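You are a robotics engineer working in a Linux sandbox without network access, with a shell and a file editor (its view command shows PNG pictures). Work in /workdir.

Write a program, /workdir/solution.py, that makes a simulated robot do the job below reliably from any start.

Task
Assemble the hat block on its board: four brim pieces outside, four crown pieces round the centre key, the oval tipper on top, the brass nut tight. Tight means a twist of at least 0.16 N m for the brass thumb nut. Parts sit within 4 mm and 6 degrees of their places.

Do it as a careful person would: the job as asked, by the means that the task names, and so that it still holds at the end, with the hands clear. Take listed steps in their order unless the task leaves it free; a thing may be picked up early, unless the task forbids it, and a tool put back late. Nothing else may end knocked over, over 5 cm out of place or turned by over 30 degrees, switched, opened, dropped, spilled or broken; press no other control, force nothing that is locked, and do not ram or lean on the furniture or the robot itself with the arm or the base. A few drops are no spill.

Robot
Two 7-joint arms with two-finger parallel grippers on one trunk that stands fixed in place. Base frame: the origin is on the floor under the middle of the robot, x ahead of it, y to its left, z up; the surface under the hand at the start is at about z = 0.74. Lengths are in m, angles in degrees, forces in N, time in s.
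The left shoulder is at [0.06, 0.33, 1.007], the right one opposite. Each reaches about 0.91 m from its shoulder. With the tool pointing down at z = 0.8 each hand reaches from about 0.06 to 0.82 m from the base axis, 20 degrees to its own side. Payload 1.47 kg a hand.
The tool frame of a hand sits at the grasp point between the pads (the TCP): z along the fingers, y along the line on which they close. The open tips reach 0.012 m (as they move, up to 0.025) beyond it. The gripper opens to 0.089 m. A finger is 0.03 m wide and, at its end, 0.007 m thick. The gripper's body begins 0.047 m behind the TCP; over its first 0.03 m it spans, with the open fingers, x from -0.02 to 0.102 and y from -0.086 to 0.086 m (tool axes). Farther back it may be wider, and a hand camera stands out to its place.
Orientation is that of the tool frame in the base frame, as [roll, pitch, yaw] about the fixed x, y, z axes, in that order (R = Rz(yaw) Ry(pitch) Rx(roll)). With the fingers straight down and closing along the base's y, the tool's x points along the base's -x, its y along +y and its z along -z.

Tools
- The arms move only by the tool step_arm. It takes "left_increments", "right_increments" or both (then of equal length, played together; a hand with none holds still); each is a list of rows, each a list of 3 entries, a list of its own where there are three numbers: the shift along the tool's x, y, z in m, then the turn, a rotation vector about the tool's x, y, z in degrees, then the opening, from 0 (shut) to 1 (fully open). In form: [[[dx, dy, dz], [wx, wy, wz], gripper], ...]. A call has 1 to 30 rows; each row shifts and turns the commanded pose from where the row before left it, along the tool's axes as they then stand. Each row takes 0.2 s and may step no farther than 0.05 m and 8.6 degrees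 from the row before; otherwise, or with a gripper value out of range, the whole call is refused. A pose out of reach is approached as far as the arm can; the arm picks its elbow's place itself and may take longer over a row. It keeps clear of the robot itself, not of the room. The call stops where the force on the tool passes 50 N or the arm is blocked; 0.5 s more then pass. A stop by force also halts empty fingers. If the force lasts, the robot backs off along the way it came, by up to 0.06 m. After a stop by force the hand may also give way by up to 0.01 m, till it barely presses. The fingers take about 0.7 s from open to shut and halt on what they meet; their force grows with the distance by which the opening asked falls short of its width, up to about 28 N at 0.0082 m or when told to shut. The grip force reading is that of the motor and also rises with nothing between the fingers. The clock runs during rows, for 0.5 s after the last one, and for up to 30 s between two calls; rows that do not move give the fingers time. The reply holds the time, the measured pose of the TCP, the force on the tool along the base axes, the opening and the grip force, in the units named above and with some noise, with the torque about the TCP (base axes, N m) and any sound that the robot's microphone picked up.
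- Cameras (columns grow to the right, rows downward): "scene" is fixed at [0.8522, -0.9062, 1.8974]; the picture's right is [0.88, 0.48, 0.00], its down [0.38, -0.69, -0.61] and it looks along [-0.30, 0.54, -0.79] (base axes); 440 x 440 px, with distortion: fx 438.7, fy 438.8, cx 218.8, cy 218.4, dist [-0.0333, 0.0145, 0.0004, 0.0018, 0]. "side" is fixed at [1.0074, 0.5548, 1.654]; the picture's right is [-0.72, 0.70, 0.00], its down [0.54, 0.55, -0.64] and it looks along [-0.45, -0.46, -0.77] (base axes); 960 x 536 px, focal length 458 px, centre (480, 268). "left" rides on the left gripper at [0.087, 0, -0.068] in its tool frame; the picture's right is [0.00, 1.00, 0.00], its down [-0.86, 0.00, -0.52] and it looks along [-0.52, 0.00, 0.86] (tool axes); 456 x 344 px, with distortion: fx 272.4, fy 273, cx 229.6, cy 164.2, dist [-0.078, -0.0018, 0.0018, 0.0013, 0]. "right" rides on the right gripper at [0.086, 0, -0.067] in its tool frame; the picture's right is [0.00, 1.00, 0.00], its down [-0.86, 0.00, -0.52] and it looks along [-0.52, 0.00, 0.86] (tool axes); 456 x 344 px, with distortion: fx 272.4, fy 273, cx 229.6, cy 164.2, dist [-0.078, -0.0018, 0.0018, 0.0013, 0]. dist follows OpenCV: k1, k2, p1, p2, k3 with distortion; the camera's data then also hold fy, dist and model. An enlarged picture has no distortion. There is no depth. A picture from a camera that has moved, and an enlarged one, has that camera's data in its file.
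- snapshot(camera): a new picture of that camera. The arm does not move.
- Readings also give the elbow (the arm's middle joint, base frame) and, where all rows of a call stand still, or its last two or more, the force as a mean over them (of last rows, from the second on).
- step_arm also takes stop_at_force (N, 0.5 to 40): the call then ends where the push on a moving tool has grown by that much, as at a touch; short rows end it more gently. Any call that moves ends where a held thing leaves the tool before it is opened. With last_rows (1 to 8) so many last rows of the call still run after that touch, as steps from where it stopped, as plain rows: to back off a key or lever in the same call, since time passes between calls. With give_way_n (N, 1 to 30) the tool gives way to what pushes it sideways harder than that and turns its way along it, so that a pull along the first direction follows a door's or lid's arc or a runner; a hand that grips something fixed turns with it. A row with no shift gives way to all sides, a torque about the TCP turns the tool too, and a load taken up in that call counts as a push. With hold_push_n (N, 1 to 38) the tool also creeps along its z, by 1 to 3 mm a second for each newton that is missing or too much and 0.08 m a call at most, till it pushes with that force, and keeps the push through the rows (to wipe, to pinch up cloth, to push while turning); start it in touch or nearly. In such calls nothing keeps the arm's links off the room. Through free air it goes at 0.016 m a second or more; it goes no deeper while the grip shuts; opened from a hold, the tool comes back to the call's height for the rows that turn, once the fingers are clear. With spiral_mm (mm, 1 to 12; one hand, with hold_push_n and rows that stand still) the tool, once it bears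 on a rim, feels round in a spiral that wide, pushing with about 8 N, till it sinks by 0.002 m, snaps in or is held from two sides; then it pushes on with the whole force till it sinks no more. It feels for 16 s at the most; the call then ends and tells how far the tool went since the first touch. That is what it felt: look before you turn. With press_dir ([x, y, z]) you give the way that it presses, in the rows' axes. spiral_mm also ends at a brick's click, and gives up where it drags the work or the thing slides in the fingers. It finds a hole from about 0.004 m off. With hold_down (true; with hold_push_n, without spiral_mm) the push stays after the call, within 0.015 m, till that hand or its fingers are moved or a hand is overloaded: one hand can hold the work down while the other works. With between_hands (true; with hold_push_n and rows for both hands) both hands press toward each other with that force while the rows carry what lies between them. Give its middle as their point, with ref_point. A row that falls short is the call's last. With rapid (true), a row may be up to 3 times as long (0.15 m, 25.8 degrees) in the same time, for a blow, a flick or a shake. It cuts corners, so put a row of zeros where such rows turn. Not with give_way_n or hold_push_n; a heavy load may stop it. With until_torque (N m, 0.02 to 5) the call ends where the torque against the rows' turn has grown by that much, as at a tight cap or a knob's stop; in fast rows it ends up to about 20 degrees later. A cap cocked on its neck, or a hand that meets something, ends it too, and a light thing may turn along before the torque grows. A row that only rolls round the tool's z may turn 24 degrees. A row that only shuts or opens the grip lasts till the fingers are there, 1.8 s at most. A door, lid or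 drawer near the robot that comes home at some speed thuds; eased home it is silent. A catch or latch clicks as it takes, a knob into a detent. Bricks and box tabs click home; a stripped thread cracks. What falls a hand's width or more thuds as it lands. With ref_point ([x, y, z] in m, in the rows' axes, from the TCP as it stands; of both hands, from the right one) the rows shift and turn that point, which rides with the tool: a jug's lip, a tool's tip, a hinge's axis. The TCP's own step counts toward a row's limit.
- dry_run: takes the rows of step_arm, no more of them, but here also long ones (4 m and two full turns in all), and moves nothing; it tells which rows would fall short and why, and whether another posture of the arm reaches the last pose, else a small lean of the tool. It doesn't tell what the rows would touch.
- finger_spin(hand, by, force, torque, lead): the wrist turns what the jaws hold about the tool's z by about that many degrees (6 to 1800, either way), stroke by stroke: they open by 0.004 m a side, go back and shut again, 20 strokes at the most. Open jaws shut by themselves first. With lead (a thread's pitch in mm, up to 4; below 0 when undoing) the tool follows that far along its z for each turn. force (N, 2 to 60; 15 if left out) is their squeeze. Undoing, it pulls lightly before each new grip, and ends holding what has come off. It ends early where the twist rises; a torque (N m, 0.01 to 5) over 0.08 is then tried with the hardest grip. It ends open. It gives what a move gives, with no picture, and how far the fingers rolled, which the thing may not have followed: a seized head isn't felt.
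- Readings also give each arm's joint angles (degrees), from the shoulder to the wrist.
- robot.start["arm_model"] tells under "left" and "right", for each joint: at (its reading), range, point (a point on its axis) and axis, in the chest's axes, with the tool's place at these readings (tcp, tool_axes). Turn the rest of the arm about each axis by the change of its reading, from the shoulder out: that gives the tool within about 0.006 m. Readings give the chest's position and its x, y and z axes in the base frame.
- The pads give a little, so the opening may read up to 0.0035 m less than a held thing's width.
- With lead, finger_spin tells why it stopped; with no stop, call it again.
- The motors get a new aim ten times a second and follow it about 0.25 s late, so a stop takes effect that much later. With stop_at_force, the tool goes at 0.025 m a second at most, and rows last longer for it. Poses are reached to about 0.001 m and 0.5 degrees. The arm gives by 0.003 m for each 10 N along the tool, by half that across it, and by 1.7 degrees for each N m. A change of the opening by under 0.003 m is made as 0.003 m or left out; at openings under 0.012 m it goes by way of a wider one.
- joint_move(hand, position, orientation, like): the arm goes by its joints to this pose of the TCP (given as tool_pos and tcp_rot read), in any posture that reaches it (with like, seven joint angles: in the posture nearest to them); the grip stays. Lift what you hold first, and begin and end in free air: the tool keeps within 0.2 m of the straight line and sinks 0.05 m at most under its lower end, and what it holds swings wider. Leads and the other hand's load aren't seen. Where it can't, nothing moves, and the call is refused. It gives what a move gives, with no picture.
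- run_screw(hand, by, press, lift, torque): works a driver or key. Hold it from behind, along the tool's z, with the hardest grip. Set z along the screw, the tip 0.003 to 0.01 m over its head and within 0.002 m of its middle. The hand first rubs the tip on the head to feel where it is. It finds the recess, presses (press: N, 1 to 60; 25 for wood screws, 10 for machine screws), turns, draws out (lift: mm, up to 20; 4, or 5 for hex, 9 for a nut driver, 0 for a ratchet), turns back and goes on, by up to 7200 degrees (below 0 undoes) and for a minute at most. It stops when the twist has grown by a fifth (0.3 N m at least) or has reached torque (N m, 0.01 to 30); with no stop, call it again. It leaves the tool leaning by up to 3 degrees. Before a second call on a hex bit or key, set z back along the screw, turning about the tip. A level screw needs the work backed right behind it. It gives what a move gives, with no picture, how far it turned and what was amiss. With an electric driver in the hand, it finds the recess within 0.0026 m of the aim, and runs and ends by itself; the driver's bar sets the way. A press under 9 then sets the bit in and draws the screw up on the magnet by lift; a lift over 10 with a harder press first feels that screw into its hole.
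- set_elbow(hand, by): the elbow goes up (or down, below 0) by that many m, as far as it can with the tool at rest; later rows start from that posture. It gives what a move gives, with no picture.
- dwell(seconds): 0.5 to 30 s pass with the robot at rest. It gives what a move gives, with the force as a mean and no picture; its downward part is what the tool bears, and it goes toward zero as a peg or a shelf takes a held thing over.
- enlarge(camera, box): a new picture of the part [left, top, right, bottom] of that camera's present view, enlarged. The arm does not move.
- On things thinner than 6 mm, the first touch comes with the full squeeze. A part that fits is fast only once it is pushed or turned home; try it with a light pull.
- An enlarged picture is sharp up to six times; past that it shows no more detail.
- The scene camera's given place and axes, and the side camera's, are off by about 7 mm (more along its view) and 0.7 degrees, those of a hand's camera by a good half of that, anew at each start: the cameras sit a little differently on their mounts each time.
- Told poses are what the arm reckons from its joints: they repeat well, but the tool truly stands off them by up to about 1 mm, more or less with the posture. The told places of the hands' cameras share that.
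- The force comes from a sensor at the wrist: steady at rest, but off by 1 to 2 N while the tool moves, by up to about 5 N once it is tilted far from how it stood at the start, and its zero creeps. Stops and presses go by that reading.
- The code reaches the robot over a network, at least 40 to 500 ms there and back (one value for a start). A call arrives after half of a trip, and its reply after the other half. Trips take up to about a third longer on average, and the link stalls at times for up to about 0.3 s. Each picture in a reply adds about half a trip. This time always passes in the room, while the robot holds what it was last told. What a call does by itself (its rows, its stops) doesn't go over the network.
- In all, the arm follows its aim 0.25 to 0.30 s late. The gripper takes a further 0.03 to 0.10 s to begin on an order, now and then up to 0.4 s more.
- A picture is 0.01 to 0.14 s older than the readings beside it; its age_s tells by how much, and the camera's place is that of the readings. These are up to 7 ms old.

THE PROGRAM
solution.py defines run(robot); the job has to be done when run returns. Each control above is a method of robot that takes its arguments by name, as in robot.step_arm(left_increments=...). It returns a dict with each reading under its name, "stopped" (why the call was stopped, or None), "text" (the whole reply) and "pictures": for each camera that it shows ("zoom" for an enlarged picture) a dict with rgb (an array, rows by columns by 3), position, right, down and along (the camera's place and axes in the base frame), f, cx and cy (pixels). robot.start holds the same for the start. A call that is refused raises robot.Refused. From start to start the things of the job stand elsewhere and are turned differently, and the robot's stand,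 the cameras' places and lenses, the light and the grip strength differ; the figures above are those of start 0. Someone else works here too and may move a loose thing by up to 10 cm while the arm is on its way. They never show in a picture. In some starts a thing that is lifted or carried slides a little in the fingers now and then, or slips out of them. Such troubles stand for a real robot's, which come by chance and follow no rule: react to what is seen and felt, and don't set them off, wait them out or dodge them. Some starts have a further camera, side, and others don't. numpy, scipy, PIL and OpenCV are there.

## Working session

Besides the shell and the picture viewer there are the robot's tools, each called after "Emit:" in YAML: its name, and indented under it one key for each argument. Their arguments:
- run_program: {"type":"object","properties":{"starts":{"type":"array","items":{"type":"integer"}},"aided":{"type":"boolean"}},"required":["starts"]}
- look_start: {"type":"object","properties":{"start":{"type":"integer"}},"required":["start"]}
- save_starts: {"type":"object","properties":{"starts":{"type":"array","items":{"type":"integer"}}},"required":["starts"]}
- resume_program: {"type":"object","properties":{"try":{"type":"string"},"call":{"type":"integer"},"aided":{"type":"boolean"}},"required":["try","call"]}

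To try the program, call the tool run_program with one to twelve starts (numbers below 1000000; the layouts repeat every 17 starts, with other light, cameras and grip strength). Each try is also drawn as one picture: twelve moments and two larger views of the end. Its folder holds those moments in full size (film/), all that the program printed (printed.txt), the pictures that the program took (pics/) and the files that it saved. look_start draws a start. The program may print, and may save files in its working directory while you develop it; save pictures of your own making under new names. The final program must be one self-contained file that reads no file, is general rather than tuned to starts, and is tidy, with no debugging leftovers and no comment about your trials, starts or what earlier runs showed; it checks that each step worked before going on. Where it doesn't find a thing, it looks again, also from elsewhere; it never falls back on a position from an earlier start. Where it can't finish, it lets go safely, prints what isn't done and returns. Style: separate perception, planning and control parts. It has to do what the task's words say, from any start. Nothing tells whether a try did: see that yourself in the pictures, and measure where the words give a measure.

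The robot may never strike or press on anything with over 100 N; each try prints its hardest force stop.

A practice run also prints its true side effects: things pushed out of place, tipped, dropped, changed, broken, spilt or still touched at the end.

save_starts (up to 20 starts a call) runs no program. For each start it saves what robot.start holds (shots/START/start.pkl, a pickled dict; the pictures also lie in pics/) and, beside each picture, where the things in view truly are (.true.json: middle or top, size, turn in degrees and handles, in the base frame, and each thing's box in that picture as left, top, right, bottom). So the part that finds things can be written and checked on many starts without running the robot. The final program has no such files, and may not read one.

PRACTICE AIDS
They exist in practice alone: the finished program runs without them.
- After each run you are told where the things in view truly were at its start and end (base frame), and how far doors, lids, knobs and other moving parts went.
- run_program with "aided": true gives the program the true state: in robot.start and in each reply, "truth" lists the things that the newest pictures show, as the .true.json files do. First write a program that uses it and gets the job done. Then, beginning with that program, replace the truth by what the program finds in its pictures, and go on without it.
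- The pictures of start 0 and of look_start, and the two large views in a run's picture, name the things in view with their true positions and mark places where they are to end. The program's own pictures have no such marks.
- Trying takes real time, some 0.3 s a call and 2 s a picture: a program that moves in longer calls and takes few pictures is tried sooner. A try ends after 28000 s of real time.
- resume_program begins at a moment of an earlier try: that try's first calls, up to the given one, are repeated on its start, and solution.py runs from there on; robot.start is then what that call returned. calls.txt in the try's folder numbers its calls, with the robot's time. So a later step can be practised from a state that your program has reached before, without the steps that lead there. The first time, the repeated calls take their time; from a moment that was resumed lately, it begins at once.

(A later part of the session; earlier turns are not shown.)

```bash
cd /workdir; cat src/4_control.py; cat dev/var.sh dev/drop.sh dev/build.sh; ls dev
```

```text
# ======================================================================================
# Control
# ======================================================================================

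TIGHTENING_TORQUE = 0.25
NUT_GAP = 0.06


class Arm:
    """One arm with its gripper and its camera."""

    def __init__(self, rig, hand):
        self.rig, self.robot, self.hand = rig, rig.robot, hand
        self.camera = Camera()
        self.opening = min(1.0, self.gap / FULL_GAP)
        self.load = None
        self.aim = self.pose

    @property
    def pose(self):
        turn = Rotation.from_euler("xyz", self.rig.readings[self.hand + "_tcp_rot"], degrees=True)
        return make_pose(self.rig.readings[self.hand + "_tool_pos"], turn.as_rotvec())

    @property
    def gap(self):
        return self.rig.readings[self.hand + "_finger_gap"]

    def downward(self):
        return (-UP @ self.aim[:3, :3]).tolist()

    def held(self):
        """The load as a thing in the base frame, in a list; an empty list without one."""
        return [Thing(self.load.shape, self.pose @ self.load.pose)] if self.load else []

    def call(self, tool, **arguments):
        """Calls one of the robot's tools that move. Returns why it stopped, or None."""
        try:
            reply = getattr(self.robot, tool)(**arguments)
        except self.robot.Refused as refusal:
            raise Trouble(f"the robot refused a move ({refusal})") from None
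        self.rig.readings.update(reply)
        self.aim = self.pose
        stopped = reply["stopped"]
        if self.load and self.gap > 0.012 and "left the tool" in (stopped or ""):
            self.step([self.aim] * 3)
        if self.load and self.gap < 0.012:
            self.load = None
            raise Trouble("the part left the fingers")
        return stopped

    def step(self, poses, **options):
        """Steps through poses. The arm's aim is kept track of, as it is steadier than the pose reached."""
        steps = [inverse(first) @ second for first, second in zip([self.aim, *poses], poses)]
        rows = [[step[:3, 3].tolist(), (turn_between(np.eye(4), step) / DEG).tolist(), self.opening] for step in steps]
        trust = min(1.0, 0.4 + pose_gap(self.aim, poses[-1])[0] / 0.05)
        stopped = self.call("step_arm", **{self.hand + "_increments": rows}, **options)
        distance, angle = pose_gap(self.pose, poses[-1])
        if not stopped and distance < 3 * MM and angle < 0.8 * DEG:
            self.aim = trued(shifted(poses[-1], trust * (self.pose - poses[-1])[:3, 3]))
        return stopped

    def _rows_needed(self, target, stride, turn):
        path = swing(self.hand, self.aim, target, np.linspace(0, 1, 9))
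        distance, angle = np.sum([pose_gap(first, second) for first, second in zip(path, path[1:])], axis=0)
        return max(1, int(np.ceil(max(distance / stride, angle / turn))))

    def glide(self, target):
        """Moves through free air, starting and ending gently."""
        stride, turn = (0.02, 5 * DEG) if self.load else (0.03, 5.3 * DEG)
        legs = (self._rows_needed(target, stride, turn) + 27) // 28
        for end in swing(self.hand, self.aim, target, np.arange(1, legs + 1) / legs):
            shares = np.linspace(0, 1, min(self._rows_needed(end, stride, turn) + 1, 30) + 1)[1:]
            stopped = self.step(swing(self.hand, self.aim, end, shares ** 2 * (3 - 2 * shares)))
            if stopped:
                raise Trouble(f"a move was stopped ({stopped})")
        if pose_gap(self.pose, target)[0] > 0.012:
            raise Trouble("the hand fell short of its aim")

    def feel(self, target, stride=4 * MM, force=5.0):
        """Moves slowly until it gets there or touches something. Returns whether it touched."""
        legs = (self._rows_needed(target, stride, 2 * DEG) + 28) // 29
        for end in swing(self.hand, self.aim, target, np.arange(1, legs + 1) / legs):
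            count = min(self._rows_needed(end, stride, 2 * DEG), 30)
            stopped = self.step(swing(self.hand, self.aim, end, np.arange(1, count + 1) / count), stop_at_force=force)
            if stopped and "force" not in stopped:
                raise Trouble(f"a move was stopped ({stopped})")
            if stopped:
                return True
        return False

    def creep(self, target):
        """Moves slowly through a space that ought to be free."""
        if self.feel(target):
            raise Touch("the hand touched something on its way")
        if pose_gap(self.pose, target)[0] > 6 * MM:
            raise Trouble("the hand fell short of its aim")

    def wiggle(self):
        """Bears down lightly, feels round in a small spiral and straightens up. Returns whether the load sank."""
        before = self.pose
        self.step([self.aim], hold_push_n=7, spiral_mm=3, press_dir=self.downward())
        self.aim = self.pose
        self.feel(turned(self.aim, turn_between(self.aim, before), self.held()[0].pose[:3, 3]))
        return self.pose[2, 3] < before[2, 3] - 2.5 * MM

    def spin(self, degrees):
        """Turns the nut between the jaws along its thread and opens them. Returns whether it has become tight."""
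        self.load = None
        stopped = self.call("finger_spin", hand=self.hand, by=degrees, force=15, torque=TIGHTENING_TORQUE,
                            lead=float(np.copysign(THREAD_LEAD, degrees)))
        self.set_gap(NUT_GAP)
        return "torque" in (stopped or "")

    def square_up(self, target):
        """Turns the tool as exactly as it goes; a small error is shaken off by turning away and back."""
        for _ in range(4):
            miss = turn_between(self.pose, target)
            if np.linalg.norm(miss) < 0.22 * DEG:
                return
            away = turned(target, -unit(miss) * 0.8 * DEG, target[:3, 3])
            self.step([away, away, target], stop_at_force=5)

    def toward(self, goal):
        """The tool's aim, shifted without turning so that the middle of the load's underside is at a goal's."""
        lever = self.pose[:3, :3] @ self.load.pose[:3, 3]
        return shifted(self.aim, goal[:3, 3] - lever - self.aim[:3, 3])

    def jump(self, target):
        """Goes by the joints from one high pose to another, which also puts the elbow back up."""
        turn = Rotation.from_matrix(target[:3, :3]).as_euler("xyz", degrees=True)
        stopped = self.call("joint_move", hand=self.hand, position=target[:3, 3].tolist(), orientation=turn.tolist(),
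                            like=posture(self.hand, target).tolist())
        if stopped:
            raise Trouble(f"a move was stopped ({stopped})")

    def ascend(self):
        """Rises to where the hand and its load pass over everything."""
        for pose in rise(self.hand, self.pose, self.load):
            self.glide(pose)

    def travel(self, target):
        """Goes over everything to a high pose, or to the high pose above a low one. An empty hand opens."""
        self.rig.make_room(self)
        self.ascend()
        above = ([target] + rise(self.hand, target, self.load))[-1]
        if self.load:
            self.glide(above)
            return
        self.opening = 1.0
        try:
            self.glide(pulled_in(self.hand, shifted(self.pose, max(0, 1.0 - self.pose[2, 3]) * UP)))
            self.jump(pulled_in(self.hand, shifted(above, max(0, 1.0 - above[2, 3]) * UP), 0.02))
        except Trouble:
            self.glide(above)

    def descend(self, target):
        """Comes down from above to a pose near other things."""
        path = rise(self.hand, target, self.load)[::-1]
        for pose in path[:1]:
            self.glide(pose)
        for pose in [*path[1:], target]:
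            self.creep(pose)

    def stroke(self, legs):
        """Touches down at the first pose and follows the legs, each with its downward push."""
        start = legs[0][1][0]
        self.descend(shifted(start, 0.012 * UP))
        if not self.feel(shifted(start, -0.012 * UP), 1.5 * MM, 3):
            raise Trouble("the fingertips did not find the part")
        for push, poses in legs:
            sunk = (self.aim - start)[2, 3] * UP
            options = {"hold_push_n": push, "press_dir": self.downward()} if push else {"stop_at_force": 20}
            stopped = self.step([shifted(pose, sunk) for pose in poses], **options)
            if stopped:
                raise Trouble(f"a stroke was stopped ({stopped})")
            start = poses[-1]

    def set_gap(self, gap):
        self.opening = float(np.clip(gap / FULL_GAP, 0, 1))
        self.step([self.aim])

    def let_go(self, spare):
        self.load = None
        self.set_gap(self.gap + 2 * spare + 1.5 * MM)

    def look(self, detail=None, tiles=1, past_load=False):
        """A view from the hand's camera and, for points of detail, enlarged ones of them."""
        screens = [apply(self.pose, cloud) for cloud in gripper_solid(self.gap).in_view]
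        screens += [apply(held.pose, cloud) for held in self.held() if past_load for cloud in held.shape.corners]
        whole = View(self.camera, self.robot.snapshot(camera=self.hand)["pictures"][self.hand], screens)
        boxes = [] if detail is None else whole.boxes_round(detail, tiles)
        pictures = [self.robot.enlarge(camera=self.hand, box=box)["pictures"]["zoom"] for box in boxes]
        return [whole] + [View(self.camera, picture, screens) for picture in pictures]


class Rig:
    """The robot: its latest readings and its two arms, of which one works at a time."""

    def __init__(self, robot):
        self.robot, self.readings = robot, dict(robot.start)
        self.arms = {hand: Arm(self, hand) for hand in HANDS}

    def make_room(self, arm):
        for other in self.arms.values():
            if other is not arm:
                self.park(other)

    def park(self, arm):
        if pose_gap(arm.pose, parking(arm.hand))[0] > 0.03:
            arm.ascend()
            try:
                arm.jump(parking(arm.hand))
            except Trouble:
                arm.glide(parking(arm.hand))

    def tour(self, hand, viewpoints):
        """Pictures from as many of the viewpoints as the hand can get to."""
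        arm, views = self.arms[hand], []
        for pose in viewpoints:
            try:
                arm.travel(pose)
            except Trouble as trouble:
                print(f"A viewpoint was left out: {trouble}.")
            views += arm.look(past_load=True)
        return views
#!/bin/sh
cd /workdir; dev/build.sh debug $1; echo "_V = $2" >> solution.py; cat dev/x_var.py >> solution.py; python3 -c "import solution"; rm -rf __pycache__
#!/bin/sh
cd /workdir; dev/build.sh debug; echo "_X, _TILT, _FINE = $1" >> solution.py; cat dev/x_drop.py >> solution.py; python3 -c "import solution"; rm -rf __pycache__
#!/bin/sh
# build.sh [debug [state.pkl [hand]]]: concatenates src/ into solution.py
cd /workdir; cat src/*.py > solution.py
[ "$1" = debug ] && { echo "_RESUME, _STOCK = '$2', '$3'" >> solution.py; cat dev/debug.py >> solution.py; }
python3 -c "import solution" && rm -rf __pycache__
base.py
build.sh
col.py
debug.py
dm.py
drop.sh
ed.py
exp1.py
exp2.py
fit0.py
g1.py
g2.py
g3.py
g4.py
g5.py
g6.py
g7.py
g8.py
g9.py
gather.py
held.sh
lib.py
mont.py
pb.pkl
pc.pkl
pk.py
show.sh
t1.py
t2.py
t3.py
t4.py
t5.py
t6.py
t7.py
t8.py
t9.py
var.sh
x_drop.py
x_nut.py
x_one.py
x_stroke.py
x_tip.py
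x_var.py
x_yaw.py
```

```bash
cd /workdir; cat src/5_job.py; cat dev/x_var.py
```

```text
# ======================================================================================
# The job
# ======================================================================================

class Job:
    """Finds the parts and mounts them one by one, looking again whenever something is amiss."""

    PATIENCE = 16
    NUDGES = np.array([(0, 0, 0), (0, 0, 0), (0.8, 0, 0), (-0.8, 0, 0), (0, 0.8, 0), (0, -0.8, 0)]) * MM

    def __init__(self, robot):
        self.rig, self.scene = Rig(robot), Scene()
        self.arm, self.grip = self.rig.arms["right"], None
        self.failures = Counter()
        self.rounds = 0
        self.tight = False

    def work(self):
        """Goes on step by step until the nut is tight, taking stock anew after each trouble."""
        self.get_bearings()
        attempts, troubled, checked = Counter(), False, False
        while not self.tight:
            attempts[len(self.scene.mounted)] += 1
            if attempts[len(self.scene.mounted)] > self.PATIENCE:
                raise Impasse("the work does not get any further")
            try:
                if troubled:
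                    self.take_stock()
                if troubled or not checked:
                    self.inspect()
                troubled, checked = False, True
                self.advance()
            except Trouble as trouble:
                troubled = True
                print(f"Looking again, because {trouble}.")

    def advance(self):
        """Makes one move towards the finished hat block."""
        shapes = self.unmounted()
        if not shapes:
            self.tighten()
            return
        move = self.plan(shapes[0])
        self.arm = self.rig.arms[move.hand]
        self.failures[move.means] += 1
        if isinstance(move, Stroke):
            self.nudge(move)
            return
        self.take(move)
        if move.seating:
            self.seat(move.goal)
            self.failures.clear()
        else:
            self.put_down(move.goal)

    def unmounted(self):
        shapes = list(PARTS)
        for thing in self.scene.mounted:
            shapes.remove(thing.shape)
        return shapes

    def finish(self):
        """Leaves the hands empty and clear of the work, and says what is not done."""
        steps = [self.put_aside] * 3 + [partial(self.rig.park, arm) for arm in self.rig.arms.values()]
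        for step in steps:
            try:
                step()
            except Trouble as trouble:
                print(f"While clearing away, {trouble}.")
        for shape in self.unmounted():
            print(f"Not done: a {shape.name} is not on the board.")
        print("The hat block is assembled and its nut is tight." if self.tight else "Not done: the nut is not tight.")

    # Looking

    def survey(self):
        views = [view for hand in HANDS for view in self.rig.tour(hand, survey_views(hand, self.rounds))]
        self.rounds += 1
        return views

    def get_bearings(self):
        """Calibrates the hands' cameras on the things on the table and finds those things."""
        views = self.survey()
        for arm in self.rig.arms.values():
            arm.camera.tint = table_tint([view for view in views if view.camera is arm.camera])
        calibrate(views, guess_things(views, [LONG_BRIM, LONG_CROWN, SHORT_BRIM] * 2), (12, 9, 6, 4, 3, 2))
        self.scene.update(views)
        calibrate(views, self.scene.things, (3, 2, 1.5, 1))
        if set(self.scene.missing()) - {HAT}:
            self.search()

    def look_around(self, point):
        """Looks at the table round a point from three sides. Returns whether the board's place is known."""
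        arm = self.arm
        return self.scene.update(self.rig.tour(arm.hand, views_around(arm.hand, point, bool(arm.load))), arm.held())

    def search(self):
        """Looks over the whole table, each time from other places, until the board and the next part are found."""
        scene = self.scene
        for _ in range(3):
            board_known = scene.update(self.survey())
            for hint in scene.hints[:2]:
                if set(scene.missing()) - {HAT}:
                    self.arm = self.rig.arms[nearest_hand(hint)]
                    self.look_around(hint)
            missing = Counter(scene.missing())
            lacking = [shape for shape in self.unmounted()[:1] if missing[shape] == self.unmounted().count(shape)]
            if board_known and not lacking:
                return
        raise Impasse(f"the {lacking[0].name if board_known else BOARD.name} was not found")

    def take_stock(self):
        """Frees the hand and finds out where everything is now."""
        point = self.arm.pose[:3, 3]
        self.put_aside()
        if not self.look_around(point) or set(self.scene.missing()) - {HAT}:
            self.search()

    def inspect(self, newest=None):
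        """Checks from above that the board is where it was and that the parts on it are in their places.

        After a part was put in, it and its like may have shifted; after a trouble, any part may have.
        """
        scene = self.scene
        self.arm.travel(overview(self.arm.hand, scene))
        views = self.arm.look(scene.board.corners, tiles=2)
        shaken = [thing for thing in scene.mounted if thing is newest
                  or newest and {thing.shape, newest.shape} == {LONG_BRIM, SHORT_BRIM}]
        if not scene.measure_assembly(views, turn=0.3 if newest else 1 if scene.mounted else 3, shaken=shaken):
            raise Trouble("the board is not where it was")
        locked = scene.on_board(TIPPER)
        for thing in scene.mounted:
            if locked and thing.shape not in (TIPPER, NUT):
                continue
            sure = sureness(views, thing, scene.things)
            if sure is not None and sure < 0.7 and thing.shape not in ON_SPINDLE:
                sure = scene.measure_part(views, thing)
            if sure is not None and sure < (0.2 if thing.shape in ON_SPINDLE and thing is not newest else 0.35):
                scene.forget(thing)
                raise Trouble(f"the {thing.shape.name} is not seen in its seat")
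            if not (scene.sits_well(thing) if thing is newest else scene.sits_well(thing, 3.8 * MM, 5 * DEG)):
                scene.forget(thing)
                scene.loose.append(thing)
                print(f"The {thing.shape.name} does not sit well.")

    def plan(self, shape):
        if not any(thing.shape is shape for thing in self.scene.loose):
            self.search()
        move = next(filter(None, possible_moves(self.scene, shape, self.failures)), None)
        if not move:
            self.failures.clear()
            self.scene.loose = [thing for thing in self.scene.loose if thing.shape is not shape and thing.standing]
            raise Trouble(f"no way was found to take the {shape.name}")
        return move

    def look_closely(self, thing, spread=2.0, needed=False):
        """Measures a part from where the hand stands, and forgets it if it is no longer there."""
        sure = self.scene.measure_part(self.arm.look(), thing, spread)
        if needed if sure is None else sure < LOOSE_SURE:
            self.scene.forget(thing)
            raise Trouble(f"the {thing.shape.name} is not where it was")

    def go_over(self, pose):
        self.arm.travel(pose)
        self.arm.glide(([pose] + rise(self.arm.hand, pose))[-1])

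    # Handling

    def take(self, move):
        """Looks at the part from close by, grips it and lifts it."""
        arm, thing, grip = self.arm, move.thing, move.grip
        way_out, self.grip = grip.way_out(thing), grip
        self.go_over(shifted(thing.pose @ grip.pose, way_out))
        self.look_closely(thing)
        arm.set_gap(move.opening)
        arm.descend(shifted(thing.pose @ grip.pose, way_out))
        self.look_closely(thing, spread=0.4, needed=True)
        arm.creep(shifted(thing.pose @ grip.pose, way_out - 0.012 * unit(way_out)))
        arm.creep(thing.pose @ grip.pose)
        arm.set_gap(0)
        self.scene.forget(thing)
        if abs(arm.gap + 1.5 * MM - grip.width) > 5 * MM:
            arm.set_gap(move.opening)
            raise Trouble(f"the fingers did not close on the {thing.shape.name} as they should")
        arm.load = Thing(thing.shape, inverse(arm.pose) @ thing.pose)
        arm.glide(shifted(arm.aim, 0.02 * UP))

    def nudge(self, stroke):
        """Tips a fallen part up or drags it, and looks how it lies then."""
        arm, thing, planned = self.arm, stroke.thing, stroke.thing.pose
        self.go_over(stroke.legs[0][1][0])
        self.look_closely(thing)
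        arm.set_gap(Stroke.GAP)
        self.scene.forget(thing)
        arm.stroke([(push, [thing.pose @ inverse(planned) @ pose for pose in poses]) for push, poses in stroke.legs])
        self.take_stock()
        self.inspect()

    def check_load(self, views):
        """Measures how the part lies in the fingers. Returns whether it was made out there."""
        held, = self.arm.held()
        if measure_held(views, held, self.arm.pose, self.scene.things) < 0.35:
            return False
        self.arm.load.pose = inverse(self.arm.pose) @ held.pose
        return True

    def present_grip(self):
        return Grip(inverse(self.arm.load.pose), self.grip.width)

    def aim(self, goal):
        """Measures the part and the board from where the hand stands. Returns the seat, or None if the board has gone."""
        arm, shape = self.arm, self.arm.load.shape
        views = arm.look(np.r_[Thing(shape, goal).corners, arm.held()[0].corners])
        if not self.check_load(views):
            raise Trouble(f"the {shape.name} is not seen in the fingers")
        if not self.scene.measure_assembly(views, arm.held()):
            return None
        seat = self.nearest_seat(goal)
        if not can_seat(arm.hand, shape, self.present_grip(), seat, self.scene, margin=-1.5 * MM):
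            raise Trouble(f"the {shape.name} has to be gripped anew")
        if shape is TIPPER:
            key = self.scene.on_board(KEY).pose
            seat = flat_pose(*key[:2, 3], seat[2, 3], yaw_of(seat) + wrap(2 * (yaw_of(key) - yaw_of(seat))) / 2)
        return seat

    def nearest_seat(self, goal):
        return min(self.scene.free_seats(self.arm.load.shape), key=lambda seat: sum(pose_gap(seat, goal)))

    def hover(self, goal):
        """Carries the part to just above its seat, following the board if that was moved. Returns the seat."""
        arm, shape = self.arm, self.arm.load.shape
        for _ in range(4):
            try:
                for go in (arm.travel, arm.descend):
                    go(way_in(shape, goal)[0] @ inverse(arm.load.pose))
                    seat = self.aim(goal)
                    if seat is None:
                        goal = self.follow_board(goal)
                        break
                    goal = seat
                else:
                    return goal
            except Touch:
                print(f"The {shape.name} touched something on its way down; lifting it again.")
        raise Trouble(f"the {shape.name} could not be brought over its seat")

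    def follow_board(self, goal):
        """Finds the board anew with a part in the hand. Returns where that seat is now."""
        arm, scene = self.arm, self.scene
        print("The board is not where it was.")
        if not self.look_around(scene.board.middle) or not arm.load:
            raise Trouble("the board is not where it was")
        scene.measure_assembly(arm.look(scene.board.corners, tiles=2), arm.held(), turn=3)
        return self.nearest_seat(goal)

    def seat(self, goal):
        """Lowers the part in the hand into its seat, trying a little to each side if it does not go in."""
        arm, shape = self.arm, self.arm.load.shape
        goal = self.hover(goal)
        for nudge in self.NUDGES:
            top, *way = way_in(shape, goal @ make_pose(nudge))
            ready = shifted(top, -2 * MM * UP) @ inverse(arm.load.pose)
            arm.creep(ready)
            arm.square_up(ready)
            self.lower(way)
            self.check_load(arm.look())
            held, = arm.held()
            heights = held.corners[:, 2] - Thing(shape, way[-1]).corners[:, 2]
            if heights.mean() < 2.5 * MM and heights.max() < 5 * MM:
                place = (goal if shape in ON_SPINDLE else held.pose)[:2, 3]
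                self.leave_seated(Thing(shape, flat_pose(*place, way[-1][2, 3] if shape is NUT else goal[2, 3],
                                                         yaw_of(held.pose))))
                return
            print(f"The {shape.name} did not go in; trying again.")
            arm.glide(arm.toward(top))
            goal = self.aim(goal)
            if goal is None:
                raise Trouble("the board is not where it was")
        raise Trouble(f"the {shape.name} would not go into its seat")

    def lower(self, way):
        """Follows the way in until the part is down. Where it is held up, it feels round for the opening.

        A part that fits closely round another is first pressed harder, in case it only rubs.
        """
        arm, found = self.arm, np.zeros(3)

        def above(pose):
            return arm.held()[0].pose[2, 3] > pose[2, 3] + 1.8 * MM

        for pose in [*way[:-1], shifted(way[-1], -3 * MM * UP)]:
            pose = shifted(pose, found)
            if arm.toward(pose)[2, 3] > arm.pose[2, 3] + 2 * MM or not arm.feel(arm.toward(pose), 1.5 * MM, 4):
                continue
            if not above(way[-1]):
                return
            if arm.load.shape in (KEY, TIPPER):
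                arm.feel(arm.toward(pose), 1.2 * MM, 9)
            if above(pose) and above(way[-1]):
                if not arm.wiggle():
                    return
                found += (arm.held()[0].pose - pose)[:3, 3] * (1, 1, 0)

    def leave_seated(self, thing):
        """Lets go of a part in its seat and checks it. The nut is given its first turn instead."""
        self.scene.mounted.append(thing)
        if thing.shape is NUT:
            self.arm.spin(360)
            return
        self.withdraw(thing, RELEASE_SPARE)
        self.inspect(thing)

    def withdraw(self, thing, spare):
        """Opens the fingers a little and draws them off the part."""
        way_out = self.present_grip().way_out(thing)
        self.arm.let_go(spare)
        self.arm.creep(shifted(self.arm.aim, way_out))

    def put_down(self, place):
        """Sets the part in the hand down on the table."""
        arm, thing = self.arm, Thing(self.arm.load.shape, place)
        arm.travel(shifted(place @ inverse(arm.load.pose), 0.02 * UP))
        self.check_load(arm.look())
        tool = place @ inverse(arm.load.pose)
        arm.descend(shifted(tool, 0.05 * UP))
        if not arm.feel(shifted(tool, 0.01 * UP)):
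            arm.feel(shifted(tool, -0.02 * UP), 1.5 * MM, 4)
        self.scene.add([thing])
        self.withdraw(thing, 6 * MM)

    def put_aside(self):
        """Puts down what a trouble has left in the hand, if possible where it can be taken anew."""
        arm, scene = self.arm, self.scene
        if arm.load:
            arm.ascend()
            self.check_load(arm.look())
            (held,), grip = arm.held(), self.present_grip()
            handy = (handy_place(scene, arm.hand, grip, stance) for stance in stances(held))
            possible = (place for stance in stances(held) for place in places_to_put(scene, arm.hand, grip, stance))
            roomy = (shifted(resting(held.shape, held.pose), (*spot, 0)) for size in (held.shape.radius, 0.03, 0)
                     for spot in free_places(scene, size, held.middle))
            self.put_down(next(place for place in itertools.chain(handy, possible, roomy) if place is not None))

    def nut_height(self):
        """Measures how far the nut still has to go down the spindle."""
        nut = self.scene.on_board(NUT)
        height = self.scene.measure_nut(self.arm.look(nut.corners))
        if height is None:
            self.scene.forget(nut)
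            raise Trouble("the nut is not on the spindle")
        return height

    def reach_for_nut(self):
        """Sets the open jaws round the nut on the spindle."""
        arm, nut = self.arm, self.scene.on_board(NUT)
        near = np.linalg.norm(arm.pose[:3, 3] - nut.middle) < 0.04
        position = nut.pose[:3, 3] + grips_for(NUT, False)[0].pose[2, 3] * UP
        tool = tool_pose(position, split_turn(arm.pose)[0] if near else heading_of(arm.hand, position))
        if not near:
            arm.travel(tool)
            arm.set_gap(NUT_GAP)
            arm.descend(tool)
        elif pose_gap(arm.pose, tool)[0] > MM:
            arm.creep(tool)

    def tighten(self):
        """Runs the nut down until it is tight, measuring after each spell of turning how far it has come."""
        arm = self.arm
        self.reach_for_nut()
        for _ in range(6):
            height = self.nut_height()
            self.reach_for_nut()
            if arm.spin(int(np.clip(360 * height / (THREAD_LEAD * MM) + 700, 700, 1300))):
                break
        else:
            raise Trouble("the nut does not get tight")
        if self.nut_height() > 2.5 * MM:
            arm.spin(-720)
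            raise Trouble("the nut bound before it was down")
        arm.creep(shifted(arm.aim, 0.04 * UP))
        self.inspect()
        self.tight = True


def run(robot):
    job = Job(robot)
    try:
        job.work()
    except Impasse as impasse:
        print(f"Giving up, because {impasse}.")
    finally:
        job.finish()

import inspect as _insp
def _tr(shape): return [(t['centre'], t['yaw'], t.get('tilt')) for t in _S['truth'] if _NAMES.get(t['name']) is shape and (t.get('tilt') or shape is KEY)]
def _tip(scene, thing, inset, lean, sched, share, rows):
    flat = laid_flat(thing)
    way, underside = -flat.pose[:3, 2], flat.skin[thing.shape.skin[:, 2] < 0.1 * MM]
    rim, pivot = (underside[abs(underside[:, 2] - end) < 1.5 * MM].mean(axis=0) for end in (underside[:, 2].max(), underside[:, 2].min()))
    touch = rim - (inset + 15.3) * MM * way
    def tipped(degrees, slide=0.0): return shifted(turned(flat.pose, np.cross(UP, way) * degrees * DEG, pivot), -slide * way)
    def ahead(degrees): return apply(tipped(degrees) @ inverse(flat.pose), touch) @ way
    legs, a = [], 0
    for push, b, n in sched:
        legs.append((push, [tipped(d) for d in np.linspace(a, b, n + 1)[a > 0:]])); a = b
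    pressed = [tipped(d, (ahead(d) - ahead(a)) * (1 - share)) for d in np.linspace(a, 80, rows + 1)[1:]]
    legs += [(0, pressed), (0, [shifted(pressed[-1], (way + 0.6 * UP) * step) for step in np.linspace(0, 0.027, 13)[1:]])]
    return plan_stroke(scene, thing, touch, way, lean * DEG, legs, "tipping", Counter(), 0), way
def _stroke(self, legs):
    start = legs[0][1][0]
    self.descend(shifted(start, 0.012 * UP))
    self.feel(shifted(start, -0.012 * UP), 1.5 * MM, 3)
    first = start
    for push, poses in legs:
        sunk = (self.aim - start)[2, 3] * UP
        options = {"hold_push_n": push, "press_dir": self.downward()} if push else {"stop_at_force": 20}
        self.step([shifted(pose, sunk) for pose in poses], **options)
        start = poses[-1]
        self.look()
        log('leg', push, 'plan', _diff(start, first), 'err', _diff(self.pose, start), self.force, _tr(_S['shape']))
Arm.stroke = _stroke
def _work(self):
    self.get_bearings(); sc = self.scene
    self.inspect = lambda: None
    for var in _V:
        thing = [t for t in sc.loose if not t.standing][0]; shape = _S['shape'] = thing.shape
        move, way = _tip(sc, thing, *var)
        if not move: log('VAR no plan'); return
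        arm = self.arm = self.rig.arms[move.hand]
        try: self.nudge(move)
        except Trouble as t: log('VAR trouble', t); self.take_stock()
        now = min((t for t in sc.loose if t.shape is shape), key=lambda t: np.linalg.norm(t.middle - thing.middle))
        log('VAR', var, 'OK' if now.standing else 'fail', now.middle.round(3))
        if now.standing:
            tool = tool_pose(np.r_[now.middle[:2], 0] + way * 0.062 + (TABLE_Z + 0.093 + tip_reach(0.02)) * UP, np.arctan2(way[1], way[0]))
            self.go_over(tool); arm.set_gap(0.02); arm.descend(tool); sc.forget(now)
            arm.step([shifted(tool, -way * d) for d in np.linspace(0, 0.07, 12)[1:]]); self.take_stock()
Job.work = _work
Job.finish = lambda self: None
```

```bash
cd /workdir; ls runs | tail -8; for r in runs/031* runs/032*; do echo $r; grep -E "^.{0,12}(leg|VAR)" $r/printed.txt | cut -c1-230 | head -24; done; cat dev/debug.py
```

```text
027_start13
027_start5
028_start13
028_start5
029_start5
030_start5
031_start5
032_start5
runs/031_start5
[127 237] leg 8 plan (12.3 -5.2 0.8|0.0 0.0 0.0) err (0.6 0.7 1.3|0.2 -0.1 0.1) [-1.  -0.2  8.4] [([0.588, -0.065, 0.78], 67.0, 76)]
[129 240] leg 4.5 plan (31.0 -13.1 -4.4|0.0 0.0 0.0) err (0.2 0.2 1.7|0.1 -0.3 0.1) [1.5 0.  4. ] [([0.605, -0.072, 0.796], 67.0, 55)]
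[131 244] leg 0 plan (33.3 -14.0 -27.8|0.0 0.0 0.0) err (-1.7 -0.5 -1.9|0.1 -0.0 0.1) [ 0.5 -0.1 -0.1] [([0.566, -0.059, 0.767], 68.0, 90)]
[133 247] leg 0 plan (58.2 -24.5 -11.6|0.0 0.0 0.0) err (0.5 -0.5 -2.1|0.1 -0.1 0.1) [ 0.3 -0.2 -0.3] [([0.566, -0.059, 0.767], 68.0, 90)]
[149 264] VAR (10, [(8, 14, 7), (4.5, 36, 12)], 0.1, 14) fail [ 0.565 -0.056  0.768]
[159 289] leg 8 plan (12.4 -5.0 0.8|0.0 0.0 0.0) err (0.4 1.2 1.0|0.3 0.1 0.0) [-1.1 -0.2  9.2] [([0.573, -0.061, 0.778], 68.0, 78)]
[161 293] leg 4 plan (35.9 -14.6 -7.2|0.0 0.0 0.0) err (0.3 -0.3 1.6|0.2 0.0 0.0) [1.2 0.3 3.1] [([0.594, -0.07, 0.797], 68.0, 52)]
[163 296] leg 0 plan (35.9 -14.6 -27.8|0.0 0.0 0.0) err (-1.3 -0.5 -0.4|0.2 0.0 0.0) [ 0.2  0.  -0.1] [([0.564, -0.059, 0.767], 68.0, 90)]
[165 299] leg 0 plan (60.9 -24.7 -11.6|0.0 0.0 0.0) err (-0.2 -0.5 -0.9|0.2 0.0 0.0) [0.1 0.2 0. ] [([0.564, -0.059, 0.767], 68.0, 90)]
[181 317] VAR (10, [(8, 14, 7), (4, 42, 16)], 0.0, 10) fail [ 0.563 -0.056  0.768]
[191 341] leg 8 plan (12.4 -4.9 0.8|0.0 0.0 0.0) err (0.2 1.1 1.1|0.2 -0.3 -0.0) [-1.1 -0.3  7.8] [([0.571, -0.062, 0.779], 69.0, 77)]
[193 344] leg 4.5 plan (31.3 -12.3 -4.4|0.0 0.0 0.0) err (0.4 -0.1 1.4|0.3 -0.4 -0.1) [1.1 0.6 3.5] [([0.588, -0.068, 0.795], 69.0, 56)]
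[195 348] leg 0 plan (33.6 -13.2 -27.8|0.0 0.0 0.0) err (-1.1 -0.8 -1.2|0.1 -0.3 -0.1) [ 0.1 -0.1  0.3] [([0.555, -0.057, 0.767], 69.0, 90)]
[197 351] leg 0 plan (58.7 -23.1 -11.6|0.0 0.0 0.0) err (0.4 0.5 -2.2|0.1 -0.3 -0.1) [0.1 0.1 0. ] [([0.555, -0.057, 0.767], 69.0, 90)]
[213 369] VAR (10, [(8, 14, 7), (4.5, 36, 12)], 0.1, 14) fail [ 0.554 -0.054  0.767]
[223 394] leg 10 plan (10.7 -4.2 1.3|0.0 0.0 0.0) err (0.9 0.5 1.1|0.1 -0.1 -0.0) [-1.4 -0.5  9.4] [([0.562, -0.059, 0.778], 69.0, 78)]
[225 397] leg 5 plan (29.2 -11.4 -2.2|0.0 0.0 0.0) err (0.1 0.1 1.4|-0.1 -0.2 -0.1) [1.  0.4 4.4] [([0.577, -0.065, 0.793], 69.0, 59)]
[227 400] leg 0 plan (29.2 -11.4 -25.9|0.0 0.0 0.0) err (0.1 -0.2 0.7|0.1 -0.3 -0.1) [-0.5 -0.7  3.6] [([0.596, -0.072, 0.799], 63.0, 0)]
[229 403] leg 0 plan (54.4 -21.2 -9.7|0.0 0.0 0.0) err (-0.7 -1.1 -2.0|-0.2 -0.0 -0.1) [ 0.4 -0.3  0.3] [([0.596, -0.072, 0.798], 63.0, 0)]
[245 420] VAR (12, [(10, 12, 7), (5, 33, 12)], 0.0, 10) OK [ 0.595 -0.07   0.799]
[278 481] leg 8 plan (11.6 -6.7 0.8|0.0 0.0 0.0) err (0.5 1.0 1.3|0.1 0.0 -0.2) [-1.1 -0.4  7.6] [([0.529, -0.057, 0.78], 60.0, 77)]
[280 483] leg 4.5 plan (24.5 -14.2 -2.2|0.0 0.0 0.0) err (1.0 -0.8 1.1|-0.1 -0.1 -0.3) [0.7 0.  4. ] [([0.538, -0.062, 0.79], 60.0, 64)]
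[282 486] leg 3 plan (35.6 -20.6 -8.7|0.0 0.0 0.0) err (-0.4 -0.5 2.2|0.0 0.0 -0.3) [1.3 0.8 2.3] [([0.549, -0.069, 0.798], 60.0, 51)]
[284 488] leg 0 plan (35.6 -20.6 -27.8|0.0 0.0 0.0) err (-1.2 -0.6 0.9|-0.1 0.1 -0.2) [ 0.6  0.2 -0.2] [([0.527, -0.057, 0.767], 68.0, 90)]
runs/032_start5
[117 0] VAR no plan


# ---- dev wrapper ----
import pickle, time, traceback, os
from PIL import Image
_S = dict(n=0, t=0, truth=[], views=[])
_NAMES={'block board':BOARD,'long brim piece':LONG_BRIM,'short brim piece':SHORT_BRIM,'short crown piece':SHORT_CROWN,'long crown piece':LONG_CROWN,'centre key block':KEY,'oval tipper':TIPPER,'brass thumb nut':NUT}
_print = print
def log(*a): _print('[%d %.0f]' % (_S['n'], _S['t']), *a, flush=True)
print = lambda *a: log('SAY', *a)
def _six(P): return '(%s|%s)' % (' '.join('%.1f' % v for v in P[:3, 3] * 1e3), ' '.join('%.1f' % v for v in turn_between(np.eye(4), P) / DEG))
def _diff(A, B): return '(%s|%s)' % (' '.join('%.1f' % v for v in (A - B)[:3, 3] * 1e3), ' '.join('%.1f' % v for v in turn_between(B, A) / DEG))
def _overlay(v, things, others, sc=2):
    im = cv2.resize(v.rgb, None, fx=sc, fy=sc, interpolation=cv2.INTER_CUBIC)
    for c in contours_of([v], things, others, 1 * MM):
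        for u, s in zip(c.pixels, c.support()):
            cv2.circle(im, tuple(np.round(((u + .5) * sc - .5) * 8).astype(int)), 7, (0, 255, 255) if s > .4 else (255, 0, 0), -1, cv2.LINE_AA, 3)
    return im
def _save(tag, views, things, others):
    if len(views) > 2: return
    Image.fromarray(np.hstack([cv2.resize(_overlay(v, things, others), (912, 688)) for v in views])).save('o%03d_%s.jpg' % (_S['n'], tag), quality=85)
def _true_rel():
    T = [t for t in _S['truth'] if t['name'] in _NAMES]
    b = [t for t in T if t['name'] == 'block board']
    if not b: return ''
    b = b[0]; B = flat_pose(*b['centre'][:2], .74, b['yaw'] * DEG); out = []
    for t in T:
        s = _NAMES[t['name']]; c = apply(inverse(B), np.array(t['centre']))
        if s is BOARD or np.hypot(*c[:2]) > .16: continue
        k = min((0, 1), key=lambda k: np.linalg.norm(c * [1 - 2 * k, 1 - 2 * k, 1] - s.seat - s.middle))
        d = (c * [1 - 2 * k, 1 - 2 * k, 1] - s.seat - s.middle) * 1e3
        out.append('%s(%.1f %.1f %.1f|%.0f t%s)' % (''.join(w[0] for w in s.name.split()), *d, (t['yaw'] - b['yaw'] + 90) % 180 - 90, t.get('tilt')))
    return 'TRUE board %s %s ' % (b['centre'][:2], b['yaw']) + ' '.join(out)
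class _Robot:
    def __init__(s, r): s.r = r; s.start = r.start; s.Refused = r.Refused
    def __getattr__(s, name):
        f = getattr(s.r, name)
        def g(**k):
            _S['n'] += 1
            rep = f(**k)
            _S['t'] = rep.get('time', _S['t'])
            if name in ('step_arm', 'joint_move', 'finger_spin'):
                h = k.get('hand') or [x for x in HANDS if x + '_increments' in k][0]
                M = make_pose(rep[h + '_tool_pos'], Rotation.from_euler('xyz', rep[h + '_tcp_rot'], degrees=True).as_rotvec())
                C = _S.get('cmd' + h, M)
                if name == 'joint_move': C = make_pose(k['position'], Rotation.from_euler('xyz', k['orientation'], degrees=True).as_rotvec())
                elif name == 'step_arm' and not rep['stopped']:
                    for r in k[h + '_increments']: C = C @ make_pose(r[0], np.array(r[1]) * DEG)
                else: C = M
                _S['cmd' + h] = C; _S['e'] = _diff(M, C)
            if rep.get('truth'): _S['truth'] = rep['truth']
            if rep.get('stopped'): log('  stopped', name, rep['stopped'][:150])
            if name == 'finger_spin' or 'spiral_mm' in k: log('  spin', [l for l in rep['text'].split('\n') if not l.startswith(('left', 'right', 'chest', 'time')) or l.startswith(h + '_f') or l.startswith(h + '_t') or l.startswith(h + '_w')], rep['stopped'])
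            elif 'sound' in rep.get('text', '') or 'heard' in rep.get('text', ''): log('  sound', [l for l in rep['text'].split('\n') if 'sound' in l or 'heard' in l])
            return rep
        return g
def _wrap(owner, name, after):
    f = owner[name] if isinstance(owner, dict) else getattr(owner, name)
    def g(*a, **k):
        t0 = time.process_time(); r = f(*a, **k); _S['cpu'] = time.process_time() - t0; after(r, *a, **k); return r
    if isinstance(owner, dict): owner[name] = g
    else: setattr(owner, name, g)
Arm.force = property(lambda s: np.array(s.rig.readings[s.hand + '_wrist_force']))
def _move(m):
    if isinstance(m, Stroke): return 'STROKE %s %s %s at %s slant %.0f to %s' % (m.thing.shape.name, *m.means, m.thing.middle.round(3), slant_of(m.legs[0][1][0]) / DEG, m.legs[-1][1][-1][:3, 3].round(3))
    y, t = split_turn(m.grip.pose); return '%s %s at %s c%.1f p%.0f r%.0f g(%.0f,%.0f) o%.0f %s' % (m.thing.shape.name, m.hand, m.thing.middle[:2].round(3), m.grip.cost, t[1] / DEG, t[0] / DEG, *(m.grip.pose[:2, 3] * 1e3), m.opening * 1e3, 'seat%s' % m.goal[:2, 3].round(2) if m.seating else 'FETCH%s lean %.0f->%.0f' % (m.goal[:2, 3].round(2), lean_of(m.thing.pose) / DEG, lean_of(m.goal) / DEG))
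def _plan(r, job, shape): _S['grip'] = r.grip.pose if isinstance(r, Move) else None; log('PLAN', _move(r), 'cpu %.1f' % _S['cpu'])
_SH = {s.name: s for s in (BOARD, HAT, *PARTS)}
def _dump(job):
    sc = job.scene; pk = lambda L: [(t.shape.name, t.pose) for t in L]
    pickle.dump(dict(board=sc.board and sc.board.pose, mounted=pk(sc.mounted), loose=pk(sc.loose), by=pk(sc.bystanders), haunts=sc.haunts, cams={h: (a.camera.offset, a.camera.tint) for h, a in job.rig.arms.items()}), open('state%04d.pkl' % _S['n'], 'wb'))
def _restore(job):
    d = pickle.load(open(_RESUME, 'rb')); sc = job.scene; un = lambda L: [Thing(_SH[n], p) for n, p in L]
    sc.board = Thing(BOARD, d['board']); sc.mounted, sc.loose, sc.bystanders, sc.haunts = un(d['mounted']), un(d['loose']), un(d['by']), d['haunts']
    for h, a in job.rig.arms.items(): a.camera.offset, a.camera.tint = d['cams'][h]
    _S['n'] = int(_RESUME[-8:-4]); job.rounds = 1
    if _STOCK:
        move = next(filter(None, possible_moves(sc, job.unmounted()[0], Counter())))
        sc.forget(move.thing); job.arm = job.rig.arms[_STOCK]; _S['grip'] = move.grip.pose; job.grip = move.grip
        try: job.take_stock()
        except Trouble as t: log('TROUBLE in stock', t)
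_plan0 = Job.plan
def _plan1(job, *a): _dump(job); return _plan0(job, *a)
Job.plan = _plan1
if _RESUME: Job.get_bearings = _restore
_wrap(Job, 'plan', _plan)
_wrap(Arm, 'square_up', lambda r, arm, target: log('  square', _diff(arm.pose, target)))
_wrap(Arm, 'feel', lambda r, arm, target, *a, **k: log('  feel', 'TOUCH' if r else '', _diff(arm.pose, target), 'e', _S['e'], arm.force, arm.rig.readings[arm.hand + '_joint angles'] if r else ''))
_wrap(Arm, 'set_gap', lambda r, arm, gap: log('  gap %.1f -> %.1f' % (gap * 1e3, arm.gap * 1e3), 'e', _S['e'], arm.force))
def _look(r, arm, *a, **k):
    _S['last'] = r
    _S['views'].append((_S['n'], arm.hand, arm.pose, arm.gap, arm.load and arm.load.pose, arm.camera.offset, arm.camera.tint, [dict(rgb=v.rgb, told=v.told, focal=v.focal, centre=v.centre, lens=v.lens) for v in r], _S['truth'], [(t.shape.name, t.pose, t in _S['job'].scene.mounted) for t in _S['job'].scene.things], arm.load and arm.load.shape.name))
_wrap(Arm, 'look', _look)
def _held(r, views, held, tool, others):
    log('  held %.2f' % r, _six(inverse(tool) @ held.pose @ _S['grip']), 'cpu %.1f' % _S['cpu']); _S['held'] = held
    _save('held', views, [held], [held, *others])
_wrap(globals(), 'measure_held', _held)
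def _asm(r, sc, views, held=(), **k):
    B = sc.board.pose
    log('  asm', r, '%.2f' % (sc.assembly_sureness(views, held) or 0), (B[:3, 3] * 1e3).round(1), '%.2f' % (yaw_of(B) / DEG), ' '.join(_six(inverse(min(sc.seats(t.shape), key=lambda s: sum(pose_gap(s, t.pose)))) @ t.pose).replace(' 0.0|0.0 0.0', '|').replace('-0.0', '0.0') for t in sc.mounted[-3:]), 'cpu %.1f' % _S['cpu'])
    _save('asm', views, [*sc.assembly, *held], [*sc.things, *held])
_wrap(Scene, 'measure_assembly', _asm)
def _loose(r, sc, views, thing, *a, **k):
    if len(views) <= 2:
        log('  loose', r and '%.2f' % r, (thing.middle * 1e3).round(1), '%.1f' % (yaw_of(thing.pose) / DEG)); _save('loose', views, [thing], sc.things)
_wrap(Scene, 'measure_part', _loose)
_wrap(globals(), 'find_anyhow', lambda r, tr, shape, g: log('FALLEN', shape.name, '%.2f' % r[0], r[1] and (r[1].middle.round(3), r[1].pose[2, :3].round(2), '%.0f' % (r[1].raised * 1e3)), 'spots', np.round(tr.spots, 2).tolist(), len(g), 'TRUTH', [(t['centre'], t.get('tilt')) for t in _S['truth'] if _NAMES.get(t['name']) is shape], 'cpu %.1f' % _S['cpu']))
_wrap(Scene, 'update', lambda r, sc, views, *a: log('UPDATE', r, len(views), 'missing', [s.name for s in sc.missing(*a)], 'cpu %.1f' % _S['cpu']))
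_wrap(Job, 'inspect', lambda r, job, *a: log('INSP', ' '.join('%.2f' % (sureness(_S['last'], t, job.scene.things) or -1) for t in job.scene.mounted), _true_rel()))
_wrap(Scene, 'measure_nut', lambda r, sc, views: (log('  nut', r and '%.1f' % (r * 1e3), '%.2f' % (sureness(views, sc.on_board(NUT), sc.things) or -1), _true_rel().split('tn')[-1]), _save('nut', views, sc.assembly, sc.things)))
def _say(*a):
    log('SAY', *a)
    if not a[0].startswith('Not done'): log('  TRUTH', ' '.join('%s%s y%s t%s' % (''.join(w[0] for w in t['name'].split()), t['centre'], t.get('yaw'), t.get('tilt')) for t in _S['truth'] if t['name'] in _NAMES and t.get('tilt')))
print = _say
_wrap(Job, 'get_bearings', lambda r, job: log('CAL', *[_six(a.camera.offset) for a in job.rig.arms.values()]))
_wrap(Arm, 'wiggle', lambda r, arm: log('  WIGGLE', r, arm.force))
_init = Job.__init__
def _new(self, robot): _S['job'] = self; _init(self, robot)
Job.__init__ = _new
_run = run
def run(robot):
    try: _run(_Robot(robot))
    except Exception: _print(traceback.format_exc())
    finally: pickle.dump(_S['views'], open('views.pkl', 'wb'))
    log('END', _true_rel())
    _print(' ' * 2600)
```

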